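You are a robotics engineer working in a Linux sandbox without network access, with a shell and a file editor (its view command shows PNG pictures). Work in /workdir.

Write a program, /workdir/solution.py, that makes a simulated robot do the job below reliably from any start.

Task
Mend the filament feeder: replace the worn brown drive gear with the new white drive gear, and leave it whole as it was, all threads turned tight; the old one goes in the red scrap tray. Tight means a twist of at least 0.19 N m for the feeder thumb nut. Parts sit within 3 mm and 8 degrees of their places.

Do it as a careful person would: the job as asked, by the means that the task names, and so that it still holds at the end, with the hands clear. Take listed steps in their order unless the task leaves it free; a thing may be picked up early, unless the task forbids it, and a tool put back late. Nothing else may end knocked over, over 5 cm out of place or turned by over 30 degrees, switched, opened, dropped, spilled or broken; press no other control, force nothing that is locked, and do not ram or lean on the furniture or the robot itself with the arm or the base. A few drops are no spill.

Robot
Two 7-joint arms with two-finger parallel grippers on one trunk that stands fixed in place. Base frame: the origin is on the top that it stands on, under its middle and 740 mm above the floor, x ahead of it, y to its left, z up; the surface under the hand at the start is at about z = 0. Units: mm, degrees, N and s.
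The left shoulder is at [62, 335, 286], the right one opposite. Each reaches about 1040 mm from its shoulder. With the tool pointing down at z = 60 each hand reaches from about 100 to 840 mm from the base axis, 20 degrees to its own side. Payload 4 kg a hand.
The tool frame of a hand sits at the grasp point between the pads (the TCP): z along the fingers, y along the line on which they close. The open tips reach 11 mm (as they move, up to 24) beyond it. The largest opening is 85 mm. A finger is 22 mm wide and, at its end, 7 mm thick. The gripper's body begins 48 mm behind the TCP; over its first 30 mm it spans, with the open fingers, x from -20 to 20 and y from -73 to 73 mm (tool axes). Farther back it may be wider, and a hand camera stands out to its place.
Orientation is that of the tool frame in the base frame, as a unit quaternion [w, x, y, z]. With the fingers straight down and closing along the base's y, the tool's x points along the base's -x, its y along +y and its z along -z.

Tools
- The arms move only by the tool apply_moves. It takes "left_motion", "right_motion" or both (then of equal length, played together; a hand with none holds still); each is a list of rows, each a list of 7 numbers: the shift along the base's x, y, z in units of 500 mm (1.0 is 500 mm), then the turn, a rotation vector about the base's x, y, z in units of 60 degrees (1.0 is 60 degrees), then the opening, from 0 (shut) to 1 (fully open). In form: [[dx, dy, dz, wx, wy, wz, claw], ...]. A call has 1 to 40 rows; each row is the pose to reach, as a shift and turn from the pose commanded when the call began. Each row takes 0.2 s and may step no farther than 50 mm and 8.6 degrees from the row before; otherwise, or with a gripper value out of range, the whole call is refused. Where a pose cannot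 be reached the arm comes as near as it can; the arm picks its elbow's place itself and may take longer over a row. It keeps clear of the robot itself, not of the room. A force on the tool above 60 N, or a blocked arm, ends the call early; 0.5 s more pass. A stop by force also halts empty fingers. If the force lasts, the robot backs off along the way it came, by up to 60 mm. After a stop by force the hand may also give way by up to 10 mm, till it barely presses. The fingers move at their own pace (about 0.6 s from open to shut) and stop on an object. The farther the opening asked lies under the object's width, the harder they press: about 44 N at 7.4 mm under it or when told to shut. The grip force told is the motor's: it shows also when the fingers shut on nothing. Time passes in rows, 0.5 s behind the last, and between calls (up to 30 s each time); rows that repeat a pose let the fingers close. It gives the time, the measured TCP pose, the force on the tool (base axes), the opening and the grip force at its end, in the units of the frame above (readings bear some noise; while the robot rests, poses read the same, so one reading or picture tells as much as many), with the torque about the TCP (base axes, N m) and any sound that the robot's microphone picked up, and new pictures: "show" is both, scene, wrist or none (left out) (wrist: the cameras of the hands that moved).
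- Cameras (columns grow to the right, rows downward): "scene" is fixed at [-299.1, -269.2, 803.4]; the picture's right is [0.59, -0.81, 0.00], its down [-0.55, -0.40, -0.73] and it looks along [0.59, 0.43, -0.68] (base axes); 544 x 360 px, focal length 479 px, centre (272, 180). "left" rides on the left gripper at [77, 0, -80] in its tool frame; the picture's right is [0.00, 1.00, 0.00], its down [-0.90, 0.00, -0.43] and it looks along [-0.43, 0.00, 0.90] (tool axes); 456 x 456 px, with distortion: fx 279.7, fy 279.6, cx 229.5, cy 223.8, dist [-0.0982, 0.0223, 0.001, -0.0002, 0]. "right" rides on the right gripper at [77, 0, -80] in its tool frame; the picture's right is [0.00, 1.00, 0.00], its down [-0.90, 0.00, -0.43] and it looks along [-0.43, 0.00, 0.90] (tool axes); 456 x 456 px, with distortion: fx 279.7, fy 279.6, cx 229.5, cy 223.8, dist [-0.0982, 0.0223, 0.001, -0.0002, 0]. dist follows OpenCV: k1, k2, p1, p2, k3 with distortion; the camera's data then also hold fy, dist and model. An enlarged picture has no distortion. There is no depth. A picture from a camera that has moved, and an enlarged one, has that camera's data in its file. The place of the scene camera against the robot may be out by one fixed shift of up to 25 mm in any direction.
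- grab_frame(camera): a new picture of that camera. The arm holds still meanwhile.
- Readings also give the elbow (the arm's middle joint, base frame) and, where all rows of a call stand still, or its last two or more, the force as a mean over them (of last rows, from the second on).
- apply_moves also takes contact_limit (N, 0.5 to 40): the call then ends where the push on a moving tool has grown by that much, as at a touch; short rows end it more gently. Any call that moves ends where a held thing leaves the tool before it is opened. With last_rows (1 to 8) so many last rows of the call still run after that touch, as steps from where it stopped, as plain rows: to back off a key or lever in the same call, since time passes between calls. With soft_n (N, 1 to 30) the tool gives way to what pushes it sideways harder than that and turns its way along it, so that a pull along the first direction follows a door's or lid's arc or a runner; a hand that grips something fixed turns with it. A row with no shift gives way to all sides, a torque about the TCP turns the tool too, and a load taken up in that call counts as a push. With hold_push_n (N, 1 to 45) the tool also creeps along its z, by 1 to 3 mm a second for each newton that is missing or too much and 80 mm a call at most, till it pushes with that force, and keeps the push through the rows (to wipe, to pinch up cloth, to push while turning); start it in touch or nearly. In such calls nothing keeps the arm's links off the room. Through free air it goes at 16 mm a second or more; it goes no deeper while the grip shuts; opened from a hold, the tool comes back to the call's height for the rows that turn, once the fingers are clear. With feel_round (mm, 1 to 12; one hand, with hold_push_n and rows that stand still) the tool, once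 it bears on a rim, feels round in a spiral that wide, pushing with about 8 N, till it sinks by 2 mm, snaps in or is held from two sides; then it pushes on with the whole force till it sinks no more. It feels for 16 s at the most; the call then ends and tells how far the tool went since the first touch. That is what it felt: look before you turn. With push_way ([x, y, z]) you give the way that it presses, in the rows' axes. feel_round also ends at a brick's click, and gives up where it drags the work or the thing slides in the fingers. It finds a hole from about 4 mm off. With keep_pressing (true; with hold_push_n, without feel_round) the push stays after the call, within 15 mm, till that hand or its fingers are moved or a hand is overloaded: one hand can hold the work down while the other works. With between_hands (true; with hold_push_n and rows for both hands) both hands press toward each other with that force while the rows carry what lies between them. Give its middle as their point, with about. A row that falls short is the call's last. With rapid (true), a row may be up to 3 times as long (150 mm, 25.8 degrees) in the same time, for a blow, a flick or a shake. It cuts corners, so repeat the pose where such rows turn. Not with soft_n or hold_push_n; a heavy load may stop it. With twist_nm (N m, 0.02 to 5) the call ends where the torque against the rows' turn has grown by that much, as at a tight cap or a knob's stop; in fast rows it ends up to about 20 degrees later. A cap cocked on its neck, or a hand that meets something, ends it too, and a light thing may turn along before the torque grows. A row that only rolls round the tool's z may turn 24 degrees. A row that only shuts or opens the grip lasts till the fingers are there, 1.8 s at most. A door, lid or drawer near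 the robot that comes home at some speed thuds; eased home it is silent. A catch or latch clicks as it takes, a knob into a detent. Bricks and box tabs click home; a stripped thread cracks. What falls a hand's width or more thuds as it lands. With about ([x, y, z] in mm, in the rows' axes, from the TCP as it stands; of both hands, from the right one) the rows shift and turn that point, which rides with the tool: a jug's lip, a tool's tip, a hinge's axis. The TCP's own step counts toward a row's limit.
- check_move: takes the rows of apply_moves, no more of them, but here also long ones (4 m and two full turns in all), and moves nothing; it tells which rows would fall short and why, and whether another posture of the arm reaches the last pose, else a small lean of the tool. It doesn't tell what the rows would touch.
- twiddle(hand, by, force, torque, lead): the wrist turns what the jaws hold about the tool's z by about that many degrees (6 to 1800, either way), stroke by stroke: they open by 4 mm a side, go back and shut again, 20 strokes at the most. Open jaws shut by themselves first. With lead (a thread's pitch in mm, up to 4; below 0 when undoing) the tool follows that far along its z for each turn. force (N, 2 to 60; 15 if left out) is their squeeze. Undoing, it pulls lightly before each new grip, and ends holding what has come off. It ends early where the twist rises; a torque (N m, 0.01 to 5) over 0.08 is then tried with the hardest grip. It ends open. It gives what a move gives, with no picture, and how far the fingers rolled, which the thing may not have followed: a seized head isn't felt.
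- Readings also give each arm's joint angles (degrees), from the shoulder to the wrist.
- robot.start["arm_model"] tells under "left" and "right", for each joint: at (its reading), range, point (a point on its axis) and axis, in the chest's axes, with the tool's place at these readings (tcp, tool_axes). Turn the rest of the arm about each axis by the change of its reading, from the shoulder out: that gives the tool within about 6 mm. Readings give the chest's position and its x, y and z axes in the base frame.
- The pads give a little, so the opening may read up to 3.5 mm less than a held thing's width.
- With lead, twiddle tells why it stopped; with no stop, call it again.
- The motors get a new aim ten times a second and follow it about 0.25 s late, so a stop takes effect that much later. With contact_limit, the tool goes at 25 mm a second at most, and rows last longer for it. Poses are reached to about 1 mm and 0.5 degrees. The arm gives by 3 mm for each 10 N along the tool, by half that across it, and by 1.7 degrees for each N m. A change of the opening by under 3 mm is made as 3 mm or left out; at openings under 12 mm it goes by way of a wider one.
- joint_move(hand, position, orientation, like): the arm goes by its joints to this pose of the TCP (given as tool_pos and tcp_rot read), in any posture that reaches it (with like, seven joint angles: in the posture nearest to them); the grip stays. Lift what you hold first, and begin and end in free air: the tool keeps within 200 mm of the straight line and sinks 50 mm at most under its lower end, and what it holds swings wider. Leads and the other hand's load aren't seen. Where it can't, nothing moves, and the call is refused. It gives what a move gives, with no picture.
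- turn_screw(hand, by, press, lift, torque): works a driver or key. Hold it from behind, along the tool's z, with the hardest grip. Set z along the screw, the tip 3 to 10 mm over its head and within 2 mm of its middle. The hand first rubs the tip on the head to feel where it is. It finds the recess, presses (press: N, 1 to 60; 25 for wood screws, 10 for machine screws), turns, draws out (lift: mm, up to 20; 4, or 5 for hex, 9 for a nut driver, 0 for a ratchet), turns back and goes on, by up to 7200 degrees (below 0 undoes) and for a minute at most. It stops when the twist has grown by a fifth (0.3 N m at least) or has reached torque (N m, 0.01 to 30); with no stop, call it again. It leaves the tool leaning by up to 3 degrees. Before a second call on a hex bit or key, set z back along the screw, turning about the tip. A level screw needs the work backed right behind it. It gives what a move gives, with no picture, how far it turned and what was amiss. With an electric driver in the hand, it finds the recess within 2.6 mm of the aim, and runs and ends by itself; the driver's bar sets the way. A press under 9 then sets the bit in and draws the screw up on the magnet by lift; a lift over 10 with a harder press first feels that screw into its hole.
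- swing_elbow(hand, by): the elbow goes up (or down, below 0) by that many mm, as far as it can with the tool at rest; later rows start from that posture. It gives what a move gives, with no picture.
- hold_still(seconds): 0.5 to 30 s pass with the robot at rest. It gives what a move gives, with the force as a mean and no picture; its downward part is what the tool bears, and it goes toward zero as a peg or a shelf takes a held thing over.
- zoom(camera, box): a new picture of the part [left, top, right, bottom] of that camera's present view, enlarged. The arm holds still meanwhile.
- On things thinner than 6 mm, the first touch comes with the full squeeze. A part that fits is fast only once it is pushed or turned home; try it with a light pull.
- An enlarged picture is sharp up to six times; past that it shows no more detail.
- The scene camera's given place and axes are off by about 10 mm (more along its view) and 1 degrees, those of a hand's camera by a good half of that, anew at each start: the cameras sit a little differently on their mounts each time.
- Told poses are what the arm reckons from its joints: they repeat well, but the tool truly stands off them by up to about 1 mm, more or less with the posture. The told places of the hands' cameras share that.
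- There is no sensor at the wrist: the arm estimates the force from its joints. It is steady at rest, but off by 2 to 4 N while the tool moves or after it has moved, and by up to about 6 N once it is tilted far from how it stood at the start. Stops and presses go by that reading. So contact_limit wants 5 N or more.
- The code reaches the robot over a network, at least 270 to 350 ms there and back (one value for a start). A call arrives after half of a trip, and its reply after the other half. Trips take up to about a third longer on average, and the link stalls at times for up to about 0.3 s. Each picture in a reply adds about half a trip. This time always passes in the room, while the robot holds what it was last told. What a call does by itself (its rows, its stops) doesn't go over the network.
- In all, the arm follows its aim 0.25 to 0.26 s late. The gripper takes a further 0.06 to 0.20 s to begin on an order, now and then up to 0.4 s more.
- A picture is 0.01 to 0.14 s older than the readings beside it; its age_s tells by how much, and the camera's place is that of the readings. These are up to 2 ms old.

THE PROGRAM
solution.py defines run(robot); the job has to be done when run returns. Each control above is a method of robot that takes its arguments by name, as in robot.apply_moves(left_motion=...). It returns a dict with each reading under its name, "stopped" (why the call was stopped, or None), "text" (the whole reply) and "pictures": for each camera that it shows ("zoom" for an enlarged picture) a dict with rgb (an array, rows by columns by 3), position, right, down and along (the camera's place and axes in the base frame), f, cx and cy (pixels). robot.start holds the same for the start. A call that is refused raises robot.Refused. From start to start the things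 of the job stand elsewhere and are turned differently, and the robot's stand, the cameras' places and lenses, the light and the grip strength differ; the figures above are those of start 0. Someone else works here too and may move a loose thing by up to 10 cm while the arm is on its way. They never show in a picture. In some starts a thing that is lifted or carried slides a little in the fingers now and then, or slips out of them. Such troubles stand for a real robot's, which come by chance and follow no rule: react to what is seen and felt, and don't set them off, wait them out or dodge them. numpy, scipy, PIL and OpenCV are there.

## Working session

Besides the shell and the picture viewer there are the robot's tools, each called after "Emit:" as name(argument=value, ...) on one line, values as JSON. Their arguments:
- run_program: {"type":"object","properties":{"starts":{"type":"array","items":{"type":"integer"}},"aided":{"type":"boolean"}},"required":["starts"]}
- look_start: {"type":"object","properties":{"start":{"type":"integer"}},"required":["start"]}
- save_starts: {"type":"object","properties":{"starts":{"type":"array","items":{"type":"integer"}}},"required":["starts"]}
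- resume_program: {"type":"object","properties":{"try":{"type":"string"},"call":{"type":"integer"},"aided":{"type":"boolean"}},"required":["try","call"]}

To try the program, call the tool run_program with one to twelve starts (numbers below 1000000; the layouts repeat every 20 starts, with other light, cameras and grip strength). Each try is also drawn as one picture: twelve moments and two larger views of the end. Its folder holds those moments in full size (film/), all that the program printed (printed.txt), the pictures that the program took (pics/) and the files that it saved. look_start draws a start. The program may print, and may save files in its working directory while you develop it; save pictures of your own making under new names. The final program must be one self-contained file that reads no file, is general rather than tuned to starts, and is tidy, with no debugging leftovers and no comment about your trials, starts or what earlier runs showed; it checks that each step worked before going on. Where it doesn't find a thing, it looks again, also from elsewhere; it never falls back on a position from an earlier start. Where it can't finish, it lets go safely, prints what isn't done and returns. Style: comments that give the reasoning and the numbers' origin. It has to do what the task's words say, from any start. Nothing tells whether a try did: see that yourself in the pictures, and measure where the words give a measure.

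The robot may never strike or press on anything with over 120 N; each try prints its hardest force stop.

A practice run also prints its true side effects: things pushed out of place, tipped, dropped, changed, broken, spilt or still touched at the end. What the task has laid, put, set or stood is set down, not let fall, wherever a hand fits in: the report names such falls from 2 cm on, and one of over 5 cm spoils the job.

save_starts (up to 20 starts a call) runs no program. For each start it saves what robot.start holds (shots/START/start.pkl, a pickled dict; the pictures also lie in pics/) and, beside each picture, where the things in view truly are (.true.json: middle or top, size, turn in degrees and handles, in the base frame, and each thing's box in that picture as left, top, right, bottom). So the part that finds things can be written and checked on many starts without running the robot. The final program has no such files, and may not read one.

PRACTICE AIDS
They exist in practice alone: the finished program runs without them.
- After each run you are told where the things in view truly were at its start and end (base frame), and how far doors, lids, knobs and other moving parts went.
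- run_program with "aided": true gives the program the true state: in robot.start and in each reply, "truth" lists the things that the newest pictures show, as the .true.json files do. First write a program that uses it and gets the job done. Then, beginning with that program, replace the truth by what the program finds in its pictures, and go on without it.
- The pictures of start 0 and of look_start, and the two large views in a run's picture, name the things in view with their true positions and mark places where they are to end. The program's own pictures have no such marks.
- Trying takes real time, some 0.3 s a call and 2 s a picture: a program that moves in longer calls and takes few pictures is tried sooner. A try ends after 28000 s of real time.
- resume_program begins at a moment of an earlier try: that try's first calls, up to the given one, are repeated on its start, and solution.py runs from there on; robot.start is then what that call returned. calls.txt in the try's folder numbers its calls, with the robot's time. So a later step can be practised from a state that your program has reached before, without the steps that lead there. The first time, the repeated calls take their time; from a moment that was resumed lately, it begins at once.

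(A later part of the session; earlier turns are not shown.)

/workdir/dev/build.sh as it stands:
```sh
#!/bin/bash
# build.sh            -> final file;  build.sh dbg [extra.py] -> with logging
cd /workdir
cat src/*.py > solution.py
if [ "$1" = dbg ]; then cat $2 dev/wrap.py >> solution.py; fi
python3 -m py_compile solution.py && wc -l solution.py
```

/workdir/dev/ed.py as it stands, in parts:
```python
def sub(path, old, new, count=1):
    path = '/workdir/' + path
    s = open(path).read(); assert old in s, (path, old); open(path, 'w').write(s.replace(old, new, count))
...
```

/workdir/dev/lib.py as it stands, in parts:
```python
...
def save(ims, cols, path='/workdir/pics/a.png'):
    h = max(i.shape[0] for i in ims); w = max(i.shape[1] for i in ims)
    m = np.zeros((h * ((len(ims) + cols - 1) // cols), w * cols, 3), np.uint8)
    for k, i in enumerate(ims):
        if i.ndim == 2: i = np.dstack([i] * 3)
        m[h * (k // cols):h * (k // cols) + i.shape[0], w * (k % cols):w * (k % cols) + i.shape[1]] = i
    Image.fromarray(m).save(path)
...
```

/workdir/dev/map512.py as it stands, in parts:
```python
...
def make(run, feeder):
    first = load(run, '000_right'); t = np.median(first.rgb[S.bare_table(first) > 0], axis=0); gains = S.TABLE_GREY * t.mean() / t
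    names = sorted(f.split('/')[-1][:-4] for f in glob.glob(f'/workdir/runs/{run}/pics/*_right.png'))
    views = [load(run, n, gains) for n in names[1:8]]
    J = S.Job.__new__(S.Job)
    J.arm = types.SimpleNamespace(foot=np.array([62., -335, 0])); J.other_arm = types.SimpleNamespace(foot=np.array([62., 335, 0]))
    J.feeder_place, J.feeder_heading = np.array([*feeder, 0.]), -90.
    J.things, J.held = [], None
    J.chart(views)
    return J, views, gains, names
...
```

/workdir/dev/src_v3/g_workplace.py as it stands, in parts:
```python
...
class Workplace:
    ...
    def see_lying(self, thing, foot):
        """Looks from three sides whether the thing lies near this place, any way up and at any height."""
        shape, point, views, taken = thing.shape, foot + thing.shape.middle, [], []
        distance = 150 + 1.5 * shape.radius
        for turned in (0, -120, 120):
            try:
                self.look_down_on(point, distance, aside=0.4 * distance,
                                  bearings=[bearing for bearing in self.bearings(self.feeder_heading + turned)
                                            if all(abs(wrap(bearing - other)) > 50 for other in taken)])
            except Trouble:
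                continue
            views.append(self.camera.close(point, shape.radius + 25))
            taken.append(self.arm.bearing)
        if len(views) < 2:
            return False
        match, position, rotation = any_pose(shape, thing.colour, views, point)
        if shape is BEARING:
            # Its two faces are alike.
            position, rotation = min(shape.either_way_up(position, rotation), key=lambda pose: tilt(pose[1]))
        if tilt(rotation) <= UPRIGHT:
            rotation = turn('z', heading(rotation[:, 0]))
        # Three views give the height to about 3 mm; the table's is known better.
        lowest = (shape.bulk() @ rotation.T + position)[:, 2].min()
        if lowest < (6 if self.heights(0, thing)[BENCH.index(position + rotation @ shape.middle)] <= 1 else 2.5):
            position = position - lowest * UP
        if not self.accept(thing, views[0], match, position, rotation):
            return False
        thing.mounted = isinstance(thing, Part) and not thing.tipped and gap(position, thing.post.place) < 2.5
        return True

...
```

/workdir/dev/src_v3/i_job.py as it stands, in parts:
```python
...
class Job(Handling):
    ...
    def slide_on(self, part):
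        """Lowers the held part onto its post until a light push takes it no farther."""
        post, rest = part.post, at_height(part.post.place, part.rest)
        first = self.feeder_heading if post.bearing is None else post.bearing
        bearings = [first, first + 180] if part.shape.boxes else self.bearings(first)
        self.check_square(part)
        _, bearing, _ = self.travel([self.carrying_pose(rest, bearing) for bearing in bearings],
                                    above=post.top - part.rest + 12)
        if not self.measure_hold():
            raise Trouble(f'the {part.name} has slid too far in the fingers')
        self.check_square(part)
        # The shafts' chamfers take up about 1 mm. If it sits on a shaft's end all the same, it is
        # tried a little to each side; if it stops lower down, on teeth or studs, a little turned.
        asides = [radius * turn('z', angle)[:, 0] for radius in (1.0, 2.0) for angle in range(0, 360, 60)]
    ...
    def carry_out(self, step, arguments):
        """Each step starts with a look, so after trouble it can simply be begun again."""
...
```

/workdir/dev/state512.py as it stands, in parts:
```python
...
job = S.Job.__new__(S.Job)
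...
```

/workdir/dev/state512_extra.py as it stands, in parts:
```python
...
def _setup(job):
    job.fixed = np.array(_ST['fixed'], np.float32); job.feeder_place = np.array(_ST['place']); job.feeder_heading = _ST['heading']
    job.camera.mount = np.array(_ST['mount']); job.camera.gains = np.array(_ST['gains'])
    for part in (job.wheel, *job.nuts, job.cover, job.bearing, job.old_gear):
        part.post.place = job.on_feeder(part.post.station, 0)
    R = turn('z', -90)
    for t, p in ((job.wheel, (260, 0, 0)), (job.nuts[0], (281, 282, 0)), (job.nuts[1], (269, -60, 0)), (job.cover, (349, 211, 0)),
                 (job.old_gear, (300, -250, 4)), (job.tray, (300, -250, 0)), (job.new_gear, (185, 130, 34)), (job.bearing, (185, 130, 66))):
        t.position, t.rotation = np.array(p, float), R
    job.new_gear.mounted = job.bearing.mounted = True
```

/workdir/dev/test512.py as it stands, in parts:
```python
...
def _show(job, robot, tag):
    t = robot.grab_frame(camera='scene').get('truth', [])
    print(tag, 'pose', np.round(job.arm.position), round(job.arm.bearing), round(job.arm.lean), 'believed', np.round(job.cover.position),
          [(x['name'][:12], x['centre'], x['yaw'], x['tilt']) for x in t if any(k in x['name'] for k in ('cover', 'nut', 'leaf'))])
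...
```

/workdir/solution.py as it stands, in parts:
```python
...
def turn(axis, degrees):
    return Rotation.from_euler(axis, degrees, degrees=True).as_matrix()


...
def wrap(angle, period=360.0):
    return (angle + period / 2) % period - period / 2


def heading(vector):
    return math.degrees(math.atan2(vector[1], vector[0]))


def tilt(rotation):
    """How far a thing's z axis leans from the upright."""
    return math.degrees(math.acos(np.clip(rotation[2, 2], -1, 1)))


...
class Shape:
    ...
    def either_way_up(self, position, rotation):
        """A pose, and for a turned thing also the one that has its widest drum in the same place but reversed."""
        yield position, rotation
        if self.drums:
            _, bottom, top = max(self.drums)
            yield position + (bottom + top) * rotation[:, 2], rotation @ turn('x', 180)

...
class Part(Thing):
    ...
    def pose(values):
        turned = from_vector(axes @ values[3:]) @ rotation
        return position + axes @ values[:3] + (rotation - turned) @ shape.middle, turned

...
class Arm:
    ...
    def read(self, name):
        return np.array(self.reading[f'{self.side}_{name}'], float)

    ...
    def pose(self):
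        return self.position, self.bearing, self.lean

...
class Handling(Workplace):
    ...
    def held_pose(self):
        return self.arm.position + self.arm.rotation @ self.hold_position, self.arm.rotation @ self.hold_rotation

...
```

View /workdir/runs/048_start512/film.png

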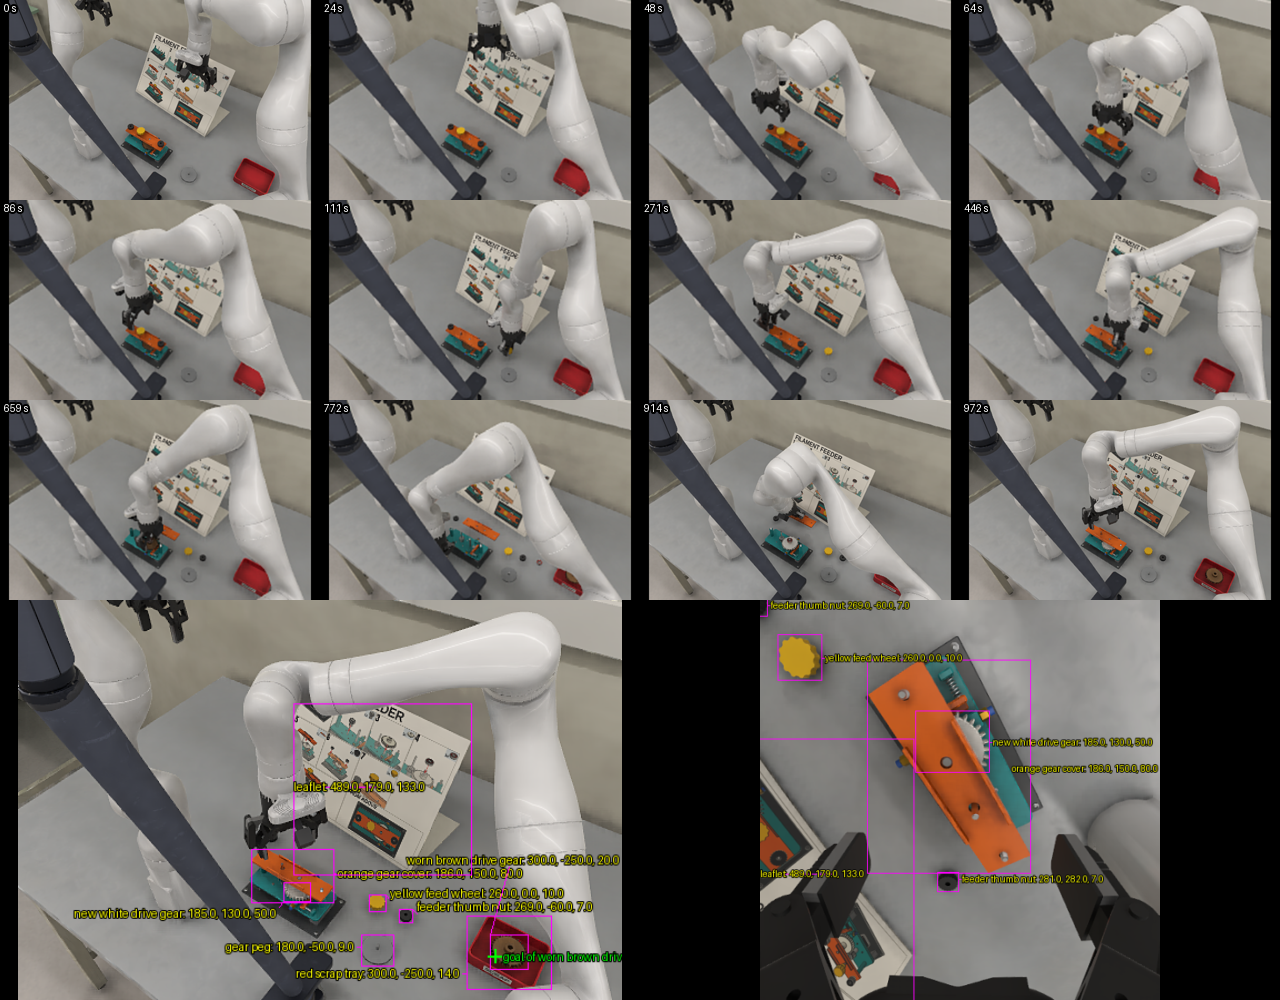

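```bash
cd /workdir; python3 - <<'EOF'
exec(open('/workdir/dev/ed.py').read())
sub('src/i_job.py', """        bearings = [first, first + 180] if part.shape.boxes else self.bearings(first)
""", """        bearings = self.bearings(first)
        if part is self.cover:
            # It fits both ways round; the way in which it came off is tried first.
            ahead = self.feeder_heading + self.arm.bearing - heading(self.held_pose()[1][:, 0])
            bearings = sorted((first, first + 180), key=lambda bearing: abs(wrap(bearing - ahead)))
""")
sub('src/g_workplace.py', """            position, rotation = min(shape.either_way_up(position, rotation), key=lambda pose: tilt(pose[1]))
""", """            position, rotation = min(shape.either_way_up(position, rotation), key=lambda pose: tilt(pose[1]))
        elif shape.boxes and rotation[:, 0] @ thing.rotation[:, 0] < 0:
            # So are an oblong's two ends; it is taken to have turned the least.
            rotation = rotation @ turn('z', 180)
""")
EOF
sed -i 's/np.array(\[\*feeder, 0.\]), -90\./np.array([*feeder, 0.]), 90./' dev/map512.py; sed -i "s/R = turn('z', -90)/R = turn('z', 90)/" dev/state512.py
cat src/*.py > dev/solution_v4.py; awk 'length>125' dev/solution_v4.py; python3 dev/state512.py
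cat >> dev/test512.py <<'EOF'
    # Second case: take it off again, set it down, and grip it from the far end.
    job.carry_out(job.take_off, (job.cover,))
    _show(job, robot, 'aside')
    poses = job.grip_poses
    job.grip_poses = lambda part: [p for p in poses(part) if abs(wrap(p[1] - heading(part.rotation[:, 0]))) > 90]
    try: job.carry_out(step, (job.cover,))
    except Trouble as t: print('gave up', t)
    _show(job, robot, 'end 2')
EOF
cat dev/solution_v4.py dev/state512_extra.py dev/test512.py > solution.py; python3 -m py_compile solution.py
```

```text
True [185.20551032 150.16029876   0.        ] 90.04379075822197 [ 1.15102734  6.54049131  5.12115898  0.26483731 -0.43642927 -0.32068664]
349 211 -89 room False
    [(-179, 8, 7), (1, -28, 7), (1, -32, 7)]
    planned
330 211 -89 room False
    [(-179, 0, 7), (-179, 4, 7), (1, -20, 3), (1, -24, 7), (1, -28, 7), (1, -32, 7)]
    planned
320 211 -90 room True
360 211 -92 room False
    []
    planned
368 180 -98 room False
    []
    planned
355 100 -98 room False
    []
    planned
258 150 -90 room False
    [(-180, -4, 5), (-180, -8, 7), (-180, -12, 7), (-180, -16, 7)]
    planned
265 100 -90 room False
    [(-180, 0, 7), (-180, -4, 7), (-180, -8, 7), (-180, -12, 7), (-180, -16, 7)]
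    planned
300 130 -90 room True
110 -240 -60 room True
```

Emit:
resume_program(try="047_start512", call=373, aided=true)

```text
start 512: the program ran to its end; ended at 1081 s after 131 calls; force stops 0; side effects: none; picture: runs/049_start512/film.png
truly, at the start (base frame, mm): orange gear cover middle [185.0, 150.0, 80.0], turned -90.0 degrees; feeder thumb nut middle [185.0, 222.0, 86.0], turned -90.0 degrees; feeder thumb nut middle [185.0, 78.0, 86.0], turned -90.0 degrees; yellow feed wheel middle [185.0, 170.0, 94.0], turned -90.0 degrees; worn brown drive gear middle [185.0, 130.0, 50.0], turned -90.0 degrees; red scrap tray inside top [300.0, -250.0, 4.0], turned -90.0 degrees; leaflet middle [489.0, 179.0, 133.0], turned -98.0 degrees; gear peg middle [180.0, -50.0, 9.0], turned -90.0 degrees; red scrap tray middle [300.0, -250.0, 14.0], turned -90.0 degrees
truly, at the end (base frame, mm): steel pinion middle [185.0, 170.0, 46.0], turned -58.0 degrees; new white drive gear middle [185.0, 130.0, 50.0], turned 131.0 degrees; orange gear cover middle [185.0, 150.0, 80.0], turned 90.0 degrees; feeder thumb nut middle [281.0, 282.0, 7.0], turned 90.0 degrees; feeder thumb nut middle [269.0, -60.0, 7.0], turned 86.0 degrees; yellow feed wheel middle [260.0, 0.0, 10.0], turned -90.0 degrees; worn brown drive gear middle [300.0, -250.0, 20.0], turned -94.0 degrees; red scrap tray inside top [300.0, -250.0, 4.0], turned -90.0 degrees; gear peg middle [180.0, -50.0, 9.0], turned -90.0 degrees; leaflet middle [489.0, 179.0, 133.0], turned -98.0 degrees; red scrap tray middle [300.0, -250.0, 14.0], turned -90.0 degrees
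efore stroke pose [337. 211.  34.] 1 -32 believed [350. 211.   0.] [('orange gear ', [349.0, 211.0, 6.0], -89.0, 0), ('feeder thumb', [281.0, 282.0, 7.0], 90.0, 0), ('feeder thumb', [269.0, -60.0, 7.0], 86.0, 0), ('leaflet', [489.0, 179.0, 133.0], -98.0, 0)]
  feel 12 [300.7, 210.0, 33.3] [0.6, 1.3, 0.3] None
after stroke pose [301. 210.  33.] 1 -32 believed [350. 211.   0.] [('orange gear ', [318.0, 211.0, 6.0], -89.0, 0), ('feeder thumb', [281.0, 282.0, 7.0], 90.0, 0), ('leaflet', [489.0, 179.0, 133.0], -98.0, 0)]
  feel 6.5 [317.9, 210.9, 25.3] [-0.2, 1.3, -0.4] None
  feel 6.5 [185.1, 150.4, 98.9] [-0.4, 1.1, 2.1] stopped in row 12 (right hand): the force on the tool changed by as much as was asked; the commanded pose now lies on the row's line, as far along as the tool got
end pose [185. 150. 165.] 90 0 believed [185. 150.  74.] [('orange gear ', [185.0, 150.0, 80.0], -90.0, 0), ('feeder thumb', [281.0, 282.0, 7.0], 90.0, 0), ('feeder thumb', [269.0, -60.0, 7.0], 86.0, 0), ('leaflet', [489.0, 179.0, 133.0], -98.0, 0)]
  feel 6.5 [185.5, 150.6, 99.0] [0.9, 1.4, -1.0] None
  feel 6.5 [299.9, 160.1, 28.7] [-1.3, 1.5, -0.4] None
  feel 6.5 [299.9, 160.8, 25.0] [0.6, 1.1, -0.8] stopped in row 5 (right hand): the force on the tool changed by as much as was asked; the commanded pose now lies on the row's line, as far along as the tool got
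aside pose [300. 161.  25.] 90 0 believed [300. 160.   0.] [('orange gear ', [300.0, 160.0, 6.0], -90.0, 0), ('feeder thumb', [281.0, 282.0, 7.0], 90.0, 0), ('feeder thumb', [269.0, -60.0, 7.0], 86.0, 0), ('leaflet', [489.0, 179.0, 133.0], -98.0, 0)]
  feel 6.5 [299.5, 125.4, 24.8] [-0.1, 1.3, 1.1] None
trouble: the gear cover sits askew in the fingers
  feel 6.5 [430.0, -304.4, 28.4] [-0.2, 1.6, -0.9] None
  feel 6.5 [430.8, -305.2, 24.2] [-0.9, 1.8, -0.1] stopped in row 5 (right hand): the force on the tool changed by as much as was asked; the commanded pose now lies on the row's line, as far along as the tool got
  feel 6.5 [431.4, -340.5, 24.9] [0.3, 1.5, 1.0] None
  feel 6.5 [185.2, 150.5, 101.2] [1.3, 1.5, 1.1] stopped in row 12 (right hand): the force on the tool changed by as much as was asked; the commanded pose now lies on the row's line, as far along as the tool got
end 2 pose [186. 149. 165.] 90 0 believed [185. 150.  73.] [('orange gear ', [185.0, 150.0, 80.0], 90.0, 0), ('feeder thumb', [281.0, 282.0, 7.0], 90.0, 0), ('feeder thumb', [269.0, -60.0, 7.0], 86.0, 0), ('leaflet', [489.0, 179.0, 133.0], -98.0, 0)]
```

```bash
cd /workdir; cp dev/solution_final_v3.py solution.py
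```

```text
(no output)
```

```bash
cd /workdir; dev/build.sh; cmp solution.py dev/solution_v4.py && echo same; awk 'length>125' solution.py; diff dev/solution_final_v3.py solution.py; grep -nE "open\(|truth|pickle" solution.py
```

```text
1943 solution.py
same
1216a1217,1219
>         elif shape.boxes and rotation[:, 0] @ thing.rotation[:, 0] < 0:
>             # So are an oblong's two ends; it is taken to have turned the least.
>             rotation = rotation @ turn('z', 180)
1483a1487,1530
>     def has_room(self, part, shift=0.0, margin=2):
>         """Whether the hand gets round a standing part, or would if the part lay `shift` away."""
>         heights, points = self.heights(margin, part), hand_points(part.width + 20)
>         return any(self.headroom(heights, points, (position + shift, bearing, lean)) > -0.5
>                    for position, bearing, lean in self.grip_poses(part))
> 
>     def slide_clear(self, cover):
>         """Draws the cover sideways by one of its rails, away from something tall that lies along it.
> 
>         To grip it across, the hand needs 73 mm to each side. Turned a quarter round and leaning
>         away, it needs no more than the cover's own width, and its fingertips fit between the rails.
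>         """
>         length, width, plate = cover.shape.boxes[0]
>         heights, opening = self.heights(2, cover), 30
> 
>         def covered(shift):
>             return BENCH.box(cover.position + shift, heading(cover.rotation[:, 0]), length, width)
> 
>         shifts = [distance * side * cover.rotation[:, 1] for distance in (20, 30, 40, 50) for side in (1, -1)]
>         shifts = [shift for shift in shifts if not self.fixed[covered(shift)].any() and self.has_room(cover, shift, 8)]
>         if not shifts:
>             raise Trouble(f'the {cover.name} is hemmed in')
>         # The shortest way that is free; failing that, one that only pushes another loose part along.
>         shift = min(shifts, key=lambda shift: heights[covered(shift)].any())
>         # The fingers are 22 mm wide and the rails 34 apart, so the first 6 mm of the stroke are idle.
>         stroke = shift * (1 + 6 / np.linalg.norm(shift))
> 
>         def poses():
>             for lean in range(0, LEAN_FORWARD + 1, 4):
>                 # The tips' lower corner stays 2 mm over the plate, 5 mm under the rails' tops.
>                 tips = cover.position + (plate + 2 + 11 * math.sin(math.radians(lean))) * UP
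>                 for attitude in ((heading(shift), lean), (heading(-shift), -lean)):
>                     position = tips - finger_reach(opening) * posture(*attitude)[:, 2]
>                     if self.headroom(heights, hand_points(opening), (position + stroke, *attitude)) > 0:
>                         yield position, *attitude
> 
>         start, _, _ = self.travel(poses(), opening, without=cover, above=cover.shape.height + 6)
>         self.lower(start, f'the fingers met something before they were between the rails of the {cover.name}')
>         # The cover weighs next to nothing: twice the reading's error in motion means that it has run into something.
>         self.arm.feel(start + stroke, limit=12)
>         cover.position = cover.position + shift + at_height(self.arm.position - start - stroke, 0)
>         self.arm.rise(start[2] + cover.shape.height + 6, SLOW_STEP)
>         self.locate(cover)
> 
1484a1532,1533
>         if part.shape is COVER and part.position[2] < 1 and not part.tipped and not self.has_room(part):
>             self.slide_clear(part)
1737c1786,1790
<         bearings = [first, first + 180] if part.shape.boxes else self.bearings(first)
---
>         bearings = self.bearings(first)
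>         if part is self.cover:
>             # It fits both ways round; the way in which it came off is tried first.
>             ahead = self.feeder_heading + self.arm.bearing - heading(self.held_pose()[1][:, 0])
>             bearings = sorted((first, first + 180), key=lambda bearing: abs(wrap(bearing - ahead)))
```

Emit:
run_program(starts=[608,609,610,611,612,613,614,615,616,617,618,619], aided=false)

```text
start 608: the program ran to its end; ended at 1785 s after 723 calls; force stops 0; side effects: none; picture: runs/050_start608/film.png
truly, at the start (base frame, mm): new white drive gear middle [135.0, -169.0, 16.0], turned -161.0 degrees; orange gear cover middle [235.0, 100.0, 80.0], turned -90.0 degrees; feeder thumb nut middle [235.0, 172.0, 86.0], turned -90.0 degrees; feeder thumb nut middle [235.0, 28.0, 86.0], turned -90.0 degrees; yellow feed wheel middle [235.0, 120.0, 94.0], turned -90.0 degrees; worn brown drive gear middle [235.0, 80.0, 50.0], turned -90.0 degrees; red scrap tray inside top [350.0, -300.0, 4.0], turned -90.0 degrees; leaflet middle [528.0, 18.0, 133.0], turned -104.0 degrees; gear peg middle [230.0, -100.0, 9.0], turned -90.0 degrees; red scrap tray middle [350.0, -300.0, 14.0], turned -90.0 degrees
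truly, at the end (base frame, mm): new white drive gear middle [235.0, 80.0, 50.0], turned -160.0 degrees; orange gear cover middle [235.0, 100.0, 80.0], turned -90.0 degrees; feeder thumb nut middle [235.0, 172.0, 86.0], turned -119.0 degrees; feeder thumb nut middle [235.0, 28.0, 86.0], turned 60.0 degrees; yellow feed wheel middle [235.0, 120.0, 94.0], turned -92.0 degrees; worn brown drive gear middle [351.0, -301.0, 20.0], turned -92.0 degrees; red scrap tray inside top [350.0, -300.0, 4.0], turned -90.0 degrees; red scrap tray middle [350.0, -300.0, 14.0], turned -90.0 degrees; gear peg middle [230.0, -100.0, 9.0], turned -90.0 degrees
The feeder is mended and the old gear is in the scrap tray.

start 609: the program ran to its end; ended at 1850 s after 685 calls; force stops 0; side effects: none; picture: runs/050_start609/film.png
truly, at the start (base frame, mm): new white drive gear middle [369.0, 38.0, 16.0], turned -13.0 degrees; orange gear cover middle [235.0, 200.0, 80.0], turned -90.0 degrees; feeder thumb nut middle [235.0, 272.0, 86.0], turned -90.0 degrees; feeder thumb nut middle [235.0, 128.0, 86.0], turned -90.0 degrees; yellow feed wheel middle [235.0, 220.0, 94.0], turned -90.0 degrees; worn brown drive gear middle [235.0, 180.0, 50.0], turned -90.0 degrees; red scrap tray inside top [350.0, -200.0, 4.0], turned -90.0 degrees; leaflet middle [528.0, 311.0, 133.0], turned -90.0 degrees; gear peg middle [230.0, 0.0, 9.0], turned -90.0 degrees; red scrap tray middle [350.0, -200.0, 14.0], turned -90.0 degrees
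truly, at the end (base frame, mm): new white drive gear middle [235.0, 180.0, 50.0], turned -9.0 degrees; orange gear cover middle [235.0, 200.0, 80.0], turned -90.0 degrees; feeder thumb nut middle [235.0, 272.0, 86.0], turned -129.0 degrees; feeder thumb nut middle [235.0, 128.0, 86.0], turned 56.0 degrees; yellow feed wheel middle [235.0, 220.0, 94.0], turned -93.0 degrees; worn brown drive gear middle [350.0, -201.0, 20.0], turned -91.0 degrees; red scrap tray inside top [350.0, -200.0, 4.0], turned -90.0 degrees; red scrap tray middle [350.0, -200.0, 14.0], turned -90.0 degrees; gear peg middle [230.0, 0.0, 9.0], turned -90.0 degrees; leaflet middle [528.0, 311.0, 133.0], turned -90.0 degrees
The feeder is mended and the old gear is in the scrap tray.

start 610: the program ran to its end; ended at 1761 s after 621 calls; force stops 0; side effects: none; picture: runs/050_start610/film.png
truly, at the start (base frame, mm): new white drive gear middle [105.0, 29.0, 16.0], turned 107.0 degrees; orange gear cover middle [235.0, 150.0, 80.0], turned -90.0 degrees; feeder thumb nut middle [235.0, 222.0, 86.0], turned -90.0 degrees; feeder thumb nut middle [235.0, 78.0, 86.0], turned -90.0 degrees; yellow feed wheel middle [235.0, 170.0, 94.0], turned -90.0 degrees; worn brown drive gear middle [235.0, 130.0, 50.0], turned -90.0 degrees; red scrap tray inside top [350.0, -250.0, 4.0], turned -90.0 degrees; leaflet middle [602.0, 94.0, 133.0], turned -95.0 degrees; gear peg middle [230.0, -50.0, 9.0], turned -90.0 degrees; red scrap tray middle [350.0, -250.0, 14.0], turned -90.0 degrees
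truly, at the end (base frame, mm): new white drive gear middle [235.0, 130.0, 50.0], turned -128.0 degrees; orange gear cover middle [235.0, 150.0, 80.0], turned -90.0 degrees; feeder thumb nut middle [235.0, 222.0, 86.0], turned -123.0 degrees; feeder thumb nut middle [235.0, 78.0, 86.0], turned 59.0 degrees; yellow feed wheel middle [235.0, 170.0, 94.0], turned -102.0 degrees; worn brown drive gear middle [351.0, -250.0, 20.0], turned -92.0 degrees; red scrap tray inside top [350.0, -250.0, 4.0], turned -90.0 degrees; red scrap tray middle [350.0, -250.0, 14.0], turned -90.0 degrees; gear peg middle [230.0, -50.0, 9.0], turned -90.0 degrees
The feeder is mended and the old gear is in the scrap tray.

start 611: the program ran to its end; ended at 1904 s after 745 calls; force stops 0; side effects: none; picture: runs/050_start611/film.png
truly, at the start (base frame, mm): steel pinion middle [235.0, 170.0, 46.0], turned -72.0 degrees; new white drive gear middle [223.0, 36.0, 16.0], turned 82.0 degrees; orange gear cover middle [235.0, 150.0, 80.0], turned -90.0 degrees; feeder thumb nut middle [235.0, 222.0, 86.0], turned -90.0 degrees; feeder thumb nut middle [235.0, 78.0, 86.0], turned -90.0 degrees; yellow feed wheel middle [235.0, 170.0, 94.0], turned -90.0 degrees; worn brown drive gear middle [235.0, 130.0, 50.0], turned -90.0 degrees; red scrap tray inside top [350.0, -250.0, 4.0], turned -90.0 degrees; leaflet middle [593.0, 65.0, 133.0], turned -77.0 degrees; gear peg middle [230.0, -50.0, 9.0], turned -90.0 degrees; red scrap tray middle [350.0, -250.0, 14.0], turned -90.0 degrees
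truly, at the end (base frame, mm): steel pinion middle [235.0, 170.0, 46.0], turned -73.0 degrees; new white drive gear middle [235.0, 130.0, 50.0], turned 80.0 degrees; orange gear cover middle [235.0, 150.0, 80.0], turned -90.0 degrees; feeder thumb nut middle [235.0, 78.0, 86.0], turned 63.0 degrees; yellow feed wheel middle [235.0, 170.0, 94.0], turned -94.0 degrees; worn brown drive gear middle [350.0, -251.0, 20.0], turned -88.0 degrees; red scrap tray inside top [350.0, -250.0, 4.0], turned -90.0 degrees; red scrap tray middle [350.0, -250.0, 14.0], turned -90.0 degrees; gear peg middle [230.0, -50.0, 9.0], turned -90.0 degrees
The feeder is mended and the old gear is in the scrap tray.

start 612: the program ran to its end; ended at 1616 s after 569 calls; force stops 0; side effects: none; picture: runs/050_start612/film.png
truly, at the start (base frame, mm): new white drive gear middle [75.0, 191.0, 16.0], turned 67.0 degrees; orange gear cover middle [185.0, 150.0, 80.0], turned -90.0 degrees; feeder thumb nut middle [185.0, 222.0, 86.0], turned -90.0 degrees; feeder thumb nut middle [185.0, 78.0, 86.0], turned -90.0 degrees; yellow feed wheel middle [185.0, 170.0, 94.0], turned -90.0 degrees; worn brown drive gear middle [185.0, 130.0, 50.0], turned -90.0 degrees; red scrap tray inside top [300.0, -250.0, 4.0], turned -90.0 degrees; leaflet middle [489.0, 179.0, 133.0], turned -98.0 degrees; gear peg middle [180.0, -50.0, 9.0], turned -90.0 degrees; red scrap tray middle [300.0, -250.0, 14.0], turned -90.0 degrees
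truly, at the end (base frame, mm): new white drive gear middle [185.0, 130.0, 50.0], turned 128.0 degrees; orange gear cover middle [185.0, 150.0, 80.0], turned -90.0 degrees; feeder thumb nut middle [185.0, 222.0, 86.0], turned 63.0 degrees; feeder thumb nut middle [185.0, 78.0, 86.0], turned 64.0 degrees; yellow feed wheel middle [185.0, 170.0, 94.0], turned -91.0 degrees; worn brown drive gear middle [300.0, -251.0, 20.0], turned -92.0 degrees; red scrap tray inside top [300.0, -250.0, 4.0], turned -90.0 degrees; red scrap tray middle [300.0, -250.0, 14.0], turned -90.0 degrees; gear peg middle [180.0, -50.0, 9.0], turned -90.0 degrees
The feeder is mended and the old gear is in the scrap tray.

start 613: the program ran to its end; ended at 1657 s after 583 calls; force stops 0; side effects: none; picture: runs/050_start613/film.png
truly, at the start (base frame, mm): orange gear cover middle [235.0, 150.0, 80.0], turned -90.0 degrees; feeder thumb nut middle [235.0, 222.0, 86.0], turned -90.0 degrees; feeder thumb nut middle [235.0, 78.0, 86.0], turned -90.0 degrees; yellow feed wheel middle [235.0, 170.0, 94.0], turned -90.0 degrees; worn brown drive gear middle [235.0, 130.0, 50.0], turned -90.0 degrees; red scrap tray inside top [350.0, -250.0, 4.0], turned -90.0 degrees; leaflet middle [576.0, 273.0, 133.0], turned -83.0 degrees; gear peg middle [230.0, -50.0, 9.0], turned -90.0 degrees; red scrap tray middle [350.0, -250.0, 14.0], turned -90.0 degrees
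truly, at the end (base frame, mm): new white drive gear middle [235.0, 130.0, 50.0], turned -82.0 degrees; orange gear cover middle [235.0, 150.0, 80.0], turned -90.0 degrees; feeder thumb nut middle [235.0, 222.0, 86.0], turned -170.0 degrees; feeder thumb nut middle [235.0, 78.0, 86.0], turned 57.0 degrees; yellow feed wheel middle [235.0, 170.0, 94.0], turned -90.0 degrees; worn brown drive gear middle [350.0, -250.0, 20.0], turned -90.0 degrees; red scrap tray inside top [350.0, -250.0, 4.0], turned -90.0 degrees; red scrap tray middle [350.0, -250.0, 14.0], turned -90.0 degrees; gear peg middle [230.0, -50.0, 9.0], turned -90.0 degrees
The feeder is mended and the old gear is in the scrap tray.

start 614: the program ran to its end; ended at 1710 s after 592 calls; force stops 0; side effects: none; picture: runs/050_start614/film.png
truly, at the start (base frame, mm): new white drive gear middle [136.0, -32.0, 16.0], turned -20.0 degrees; orange gear cover middle [235.0, 150.0, 80.0], turned -90.0 degrees; feeder thumb nut middle [235.0, 222.0, 86.0], turned -90.0 degrees; feeder thumb nut middle [235.0, 78.0, 86.0], turned -90.0 degrees; yellow feed wheel middle [235.0, 170.0, 94.0], turned -90.0 degrees; worn brown drive gear middle [235.0, 130.0, 50.0], turned -90.0 degrees; red scrap tray inside top [350.0, -250.0, 4.0], turned -90.0 degrees; gear peg middle [230.0, -50.0, 9.0], turned -90.0 degrees; leaflet middle [619.0, 182.0, 133.0], turned -86.0 degrees; red scrap tray middle [350.0, -250.0, 14.0], turned -90.0 degrees
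truly, at the end (base frame, mm): new white drive gear middle [235.0, 130.0, 50.0], turned -20.0 degrees; orange gear cover middle [236.0, 150.0, 80.0], turned -90.0 degrees; feeder thumb nut middle [235.0, 222.0, 86.0], turned -163.0 degrees; feeder thumb nut middle [235.0, 78.0, 86.0], turned 66.0 degrees; yellow feed wheel middle [235.0, 170.0, 94.0], turned -89.0 degrees; worn brown drive gear middle [350.0, -250.0, 20.0], turned -93.0 degrees; red scrap tray inside top [350.0, -250.0, 4.0], turned -90.0 degrees; red scrap tray middle [350.0, -250.0, 14.0], turned -90.0 degrees; gear peg middle [230.0, -50.0, 9.0], turned -90.0 degrees
The feeder is mended and the old gear is in the scrap tray.

start 615: the program ran to its end; ended at 1753 s after 587 calls; force stops 0; side effects: none; picture: runs/050_start615/film.png
truly, at the start (base frame, mm): new white drive gear middle [85.0, 112.0, 16.0], turned 77.0 degrees; orange gear cover middle [185.0, 200.0, 80.0], turned -90.0 degrees; feeder thumb nut middle [185.0, 272.0, 86.0], turned -90.0 degrees; feeder thumb nut middle [185.0, 128.0, 86.0], turned -90.0 degrees; yellow feed wheel middle [185.0, 220.0, 94.0], turned -90.0 degrees; worn brown drive gear middle [185.0, 180.0, 50.0], turned -90.0 degrees; red scrap tray inside top [300.0, -200.0, 4.0], turned -90.0 degrees; leaflet middle [486.0, 123.0, 133.0], turned -81.0 degrees; gear peg middle [180.0, 0.0, 9.0], turned -90.0 degrees; red scrap tray middle [300.0, -200.0, 14.0], turned -90.0 degrees
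truly, at the end (base frame, mm): new white drive gear middle [185.0, 180.0, 50.0], turned 77.0 degrees; orange gear cover middle [185.0, 200.0, 80.0], turned -90.0 degrees; feeder thumb nut middle [185.0, 272.0, 86.0], turned -119.0 degrees; feeder thumb nut middle [185.0, 128.0, 86.0], turned 62.0 degrees; yellow feed wheel middle [185.0, 220.0, 94.0], turned -90.0 degrees; worn brown drive gear middle [300.0, -200.0, 20.0], turned -90.0 degrees; red scrap tray inside top [300.0, -200.0, 4.0], turned -90.0 degrees; red scrap tray middle [300.0, -200.0, 14.0], turned -90.0 degrees; gear peg middle [180.0, 0.0, 9.0], turned -90.0 degrees
The feeder is mended and the old gear is in the scrap tray.

start 616: the program ran to its end; ended at 1884 s after 676 calls; force stops 0; side effects: none; picture: runs/050_start616/film.png
truly, at the start (base frame, mm): steel pinion middle [235.0, 70.0, 46.0], turned -72.0 degrees; new white drive gear middle [92.0, -124.0, 16.0], turned -34.0 degrees; orange gear cover middle [235.0, 50.0, 80.0], turned -90.0 degrees; feeder thumb nut middle [235.0, 122.0, 86.0], turned -90.0 degrees; feeder thumb nut middle [235.0, -22.0, 86.0], turned -90.0 degrees; yellow feed wheel middle [235.0, 70.0, 94.0], turned -90.0 degrees; worn brown drive gear middle [235.0, 30.0, 50.0], turned -90.0 degrees; red scrap tray inside top [350.0, -350.0, 4.0], turned -90.0 degrees; leaflet middle [578.0, 128.0, 133.0], turned -92.0 degrees; red scrap tray middle [350.0, -350.0, 14.0], turned -90.0 degrees; gear peg middle [230.0, -150.0, 9.0], turned -90.0 degrees
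truly, at the end (base frame, mm): steel pinion middle [235.0, 70.0, 46.0], turned -75.0 degrees; new white drive gear middle [235.0, 30.0, 50.0], turned -30.0 degrees; orange gear cover middle [235.0, 50.0, 80.0], turned -90.0 degrees; feeder thumb nut middle [235.0, 122.0, 86.0], turned -118.0 degrees; feeder thumb nut middle [235.0, -22.0, 86.0], turned 58.0 degrees; yellow feed wheel middle [235.0, 70.0, 94.0], turned -89.0 degrees; worn brown drive gear middle [350.0, -351.0, 20.0], turned -83.0 degrees; red scrap tray inside top [350.0, -350.0, 4.0], turned -90.0 degrees; red scrap tray middle [350.0, -350.0, 14.0], turned -90.0 degrees; gear peg middle [230.0, -150.0, 9.0], turned -90.0 degrees
The feeder is mended and the old gear is in the scrap tray.

start 617: the program ran to its end; ended at 1753 s after 594 calls; force stops 0; side effects: none; picture: runs/050_start617/film.png
truly, at the start (base frame, mm): new white drive gear middle [277.0, 30.0, 16.0], turned 103.0 degrees; orange gear cover middle [185.0, 200.0, 80.0], turned -90.0 degrees; feeder thumb nut middle [185.0, 272.0, 86.0], turned -90.0 degrees; feeder thumb nut middle [185.0, 128.0, 86.0], turned -90.0 degrees; yellow feed wheel middle [185.0, 220.0, 94.0], turned -90.0 degrees; worn brown drive gear middle [185.0, 180.0, 50.0], turned -90.0 degrees; leaflet middle [463.0, 156.0, 133.0], turned -80.0 degrees; gear peg middle [180.0, 0.0, 9.0], turned -90.0 degrees; red scrap tray middle [300.0, -200.0, 14.0], turned -90.0 degrees
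truly, at the end (base frame, mm): new white drive gear middle [185.0, 180.0, 50.0], turned 102.0 degrees; orange gear cover middle [185.0, 200.0, 80.0], turned -90.0 degrees; feeder thumb nut middle [185.0, 272.0, 86.0], turned -116.0 degrees; feeder thumb nut middle [185.0, 128.0, 86.0], turned 53.0 degrees; yellow feed wheel middle [185.0, 220.0, 94.0], turned -92.0 degrees; worn brown drive gear middle [301.0, -200.0, 20.0], turned -88.0 degrees; red scrap tray inside top [300.0, -200.0, 4.0], turned -90.0 degrees; red scrap tray middle [300.0, -200.0, 14.0], turned -90.0 degrees; gear peg middle [180.0, 0.0, 9.0], turned -90.0 degrees
The feeder is mended and the old gear is in the scrap tray.

start 618: the program ran to its end; ended at 1837 s after 610 calls; force stops 0; side effects: none; picture: runs/050_start618/film.png
truly, at the start (base frame, mm): new white drive gear middle [257.0, -182.0, 16.0], turned 87.0 degrees; orange gear cover middle [185.0, 50.0, 80.0], turned -90.0 degrees; feeder thumb nut middle [185.0, 122.0, 86.0], turned -90.0 degrees; feeder thumb nut middle [185.0, -22.0, 86.0], turned -90.0 degrees; yellow feed wheel middle [185.0, 70.0, 94.0], turned -90.0 degrees; worn brown drive gear middle [185.0, 30.0, 50.0], turned -90.0 degrees; red scrap tray inside top [300.0, -350.0, 4.0], turned -90.0 degrees; leaflet middle [524.0, -56.0, 133.0], turned -78.0 degrees; red scrap tray middle [300.0, -350.0, 14.0], turned -90.0 degrees; gear peg middle [180.0, -150.0, 9.0], turned -90.0 degrees
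truly, at the end (base frame, mm): new white drive gear middle [185.0, 30.0, 50.0], turned 87.0 degrees; orange gear cover middle [185.0, 50.0, 80.0], turned -90.0 degrees; feeder thumb nut middle [185.0, 122.0, 86.0], turned 63.0 degrees; feeder thumb nut middle [185.0, -22.0, 86.0], turned -160.0 degrees; yellow feed wheel middle [185.0, 70.0, 94.0], turned -91.0 degrees; worn brown drive gear middle [300.0, -351.0, 20.0], turned -90.0 degrees; red scrap tray inside top [300.0, -350.0, 4.0], turned -90.0 degrees; red scrap tray middle [300.0, -350.0, 14.0], turned -90.0 degrees; gear peg middle [180.0, -150.0, 9.0], turned -90.0 degrees
The feeder is mended and the old gear is in the scrap tray.

start 619: the program ran to its end; ended at 1723 s after 605 calls; force stops 0; side effects: none; picture: runs/050_start619/film.png
truly, at the start (base frame, mm): steel pinion middle [185.0, 170.0, 46.0], turned -72.0 degrees; new white drive gear middle [314.0, 74.0, 16.0], turned -106.0 degrees; orange gear cover middle [185.0, 150.0, 80.0], turned -90.0 degrees; feeder thumb nut middle [185.0, 222.0, 86.0], turned -90.0 degrees; feeder thumb nut middle [185.0, 78.0, 86.0], turned -90.0 degrees; yellow feed wheel middle [185.0, 170.0, 94.0], turned -90.0 degrees; worn brown drive gear middle [185.0, 130.0, 50.0], turned -90.0 degrees; red scrap tray inside top [300.0, -250.0, 4.0], turned -90.0 degrees; leaflet middle [583.0, 186.0, 133.0], turned -97.0 degrees; gear peg middle [180.0, -50.0, 9.0], turned -90.0 degrees; red scrap tray middle [300.0, -250.0, 14.0], turned -90.0 degrees
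truly, at the end (base frame, mm): steel pinion middle [185.0, 170.0, 46.0], turned -66.0 degrees; new white drive gear middle [185.0, 130.0, 50.0], turned -106.0 degrees; orange gear cover middle [186.0, 150.0, 80.0], turned -90.0 degrees; feeder thumb nut middle [185.0, 222.0, 86.0], turned -118.0 degrees; feeder thumb nut middle [185.0, 78.0, 86.0], turned 62.0 degrees; yellow feed wheel middle [185.0, 170.0, 94.0], turned -91.0 degrees; worn brown drive gear middle [300.0, -251.0, 20.0], turned -90.0 degrees; red scrap tray inside top [300.0, -250.0, 4.0], turned -90.0 degrees; red scrap tray middle [300.0, -250.0, 14.0], turned -90.0 degrees; gear peg middle [180.0, -50.0, 9.0], turned -90.0 degrees
The feeder is mended and the old gear is in the scrap tray.
```

```bash
cd /workdir; for s in 608 609 610 611 612 613 614 615 616 617 618 619; do d=runs/050_start$s; echo "$s whole pictures at: $(grep grab_frame $d/calls.txt | awk '$2>45{printf "%d(%ds) ", $1, $2}') | joint_moves $(grep -c joint_move $d/calls.txt)"; done
python3 - <<'EOF'
from PIL import Image, ImageDraw
import glob, numpy as np
# The last look at the feeder (wheel check) of every try.
ims=[]
for s in range(608,620):
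    f=Image.open(f'/workdir/runs/050_start{s}/film.png').convert('RGB').crop((0,600,640,1000)).resize((512,320),Image.LANCZOS)
    ImageDraw.Draw(f).text((20,4),str(s),fill=(255,255,255)); ims.append(np.array(f))
Image.fromarray(np.vstack([np.hstack(ims[k:k+3]) for k in range(0,12,3)])).save('/tmp/ends.png')
EOF
```

```text
608 whole pictures at: 310(815s) 313(820s) 505(1043s) 508(1048s)  | joint_moves 1
609 whole pictures at:  | joint_moves 0
610 whole pictures at: 563(1673s) 567(1679s)  | joint_moves 0
611 whole pictures at: 384(902s) 388(908s) 526(1291s) 529(1297s)  | joint_moves 0
612 whole pictures at:  | joint_moves 0
613 whole pictures at:  | joint_moves 0
614 whole pictures at:  | joint_moves 0
615 whole pictures at:  | joint_moves 0
616 whole pictures at: 429(982s) 432(987s)  | joint_moves 1
617 whole pictures at:  | joint_moves 0
618 whole pictures at:  | joint_moves 0
619 whole pictures at:  | joint_moves 0
```

View /workdir/runs/050_start611/film.png

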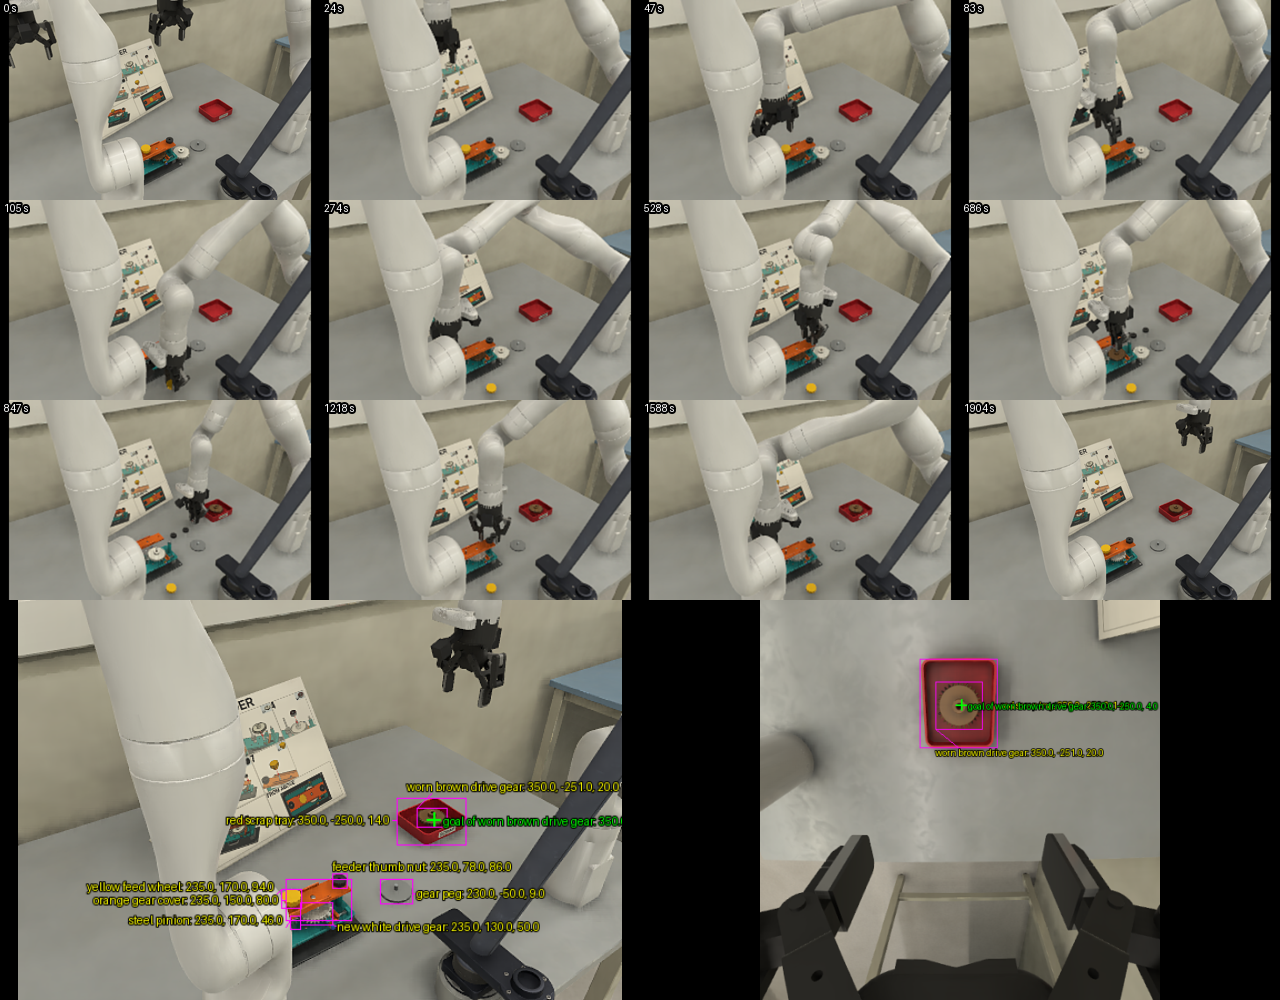

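```bash
cd /workdir; python3 - <<'EOF'
from PIL import Image, ImageDraw
import glob, numpy as np
rows=[]
def tile(f, s):
    im=Image.open(f).convert('RGB').resize((200,200),Image.LANCZOS); ImageDraw.Draw(im).text((3,3),f'{s} '+f.split('/')[-1][:-4],fill=(255,255,0)); return np.array(im)
for s in (608,610,611,616):
    fs=sorted(f for f in glob.glob(f'/workdir/runs/050_start{s}/pics/*.png'))
    idx=[i for i,f in enumerate(fs) if f.endswith('_right.png') and int(f.split('/')[-1].split('_')[0])>60][::2]
    for i in idx: rows.append(np.hstack([tile(fs[k],s) for k in (i-4,i-3,i-2,i-1,i,i+2,i+3,i+4)]))
fs=sorted(glob.glob('/workdir/runs/050_start611/pics/*zoom.png'))
rows.append(np.hstack([tile(f,611) for f in fs[-13:-5]]))
Image.fromarray(np.vstack(rows)).save('/tmp/searches.png')
EOF
```

```text
(no output)
```

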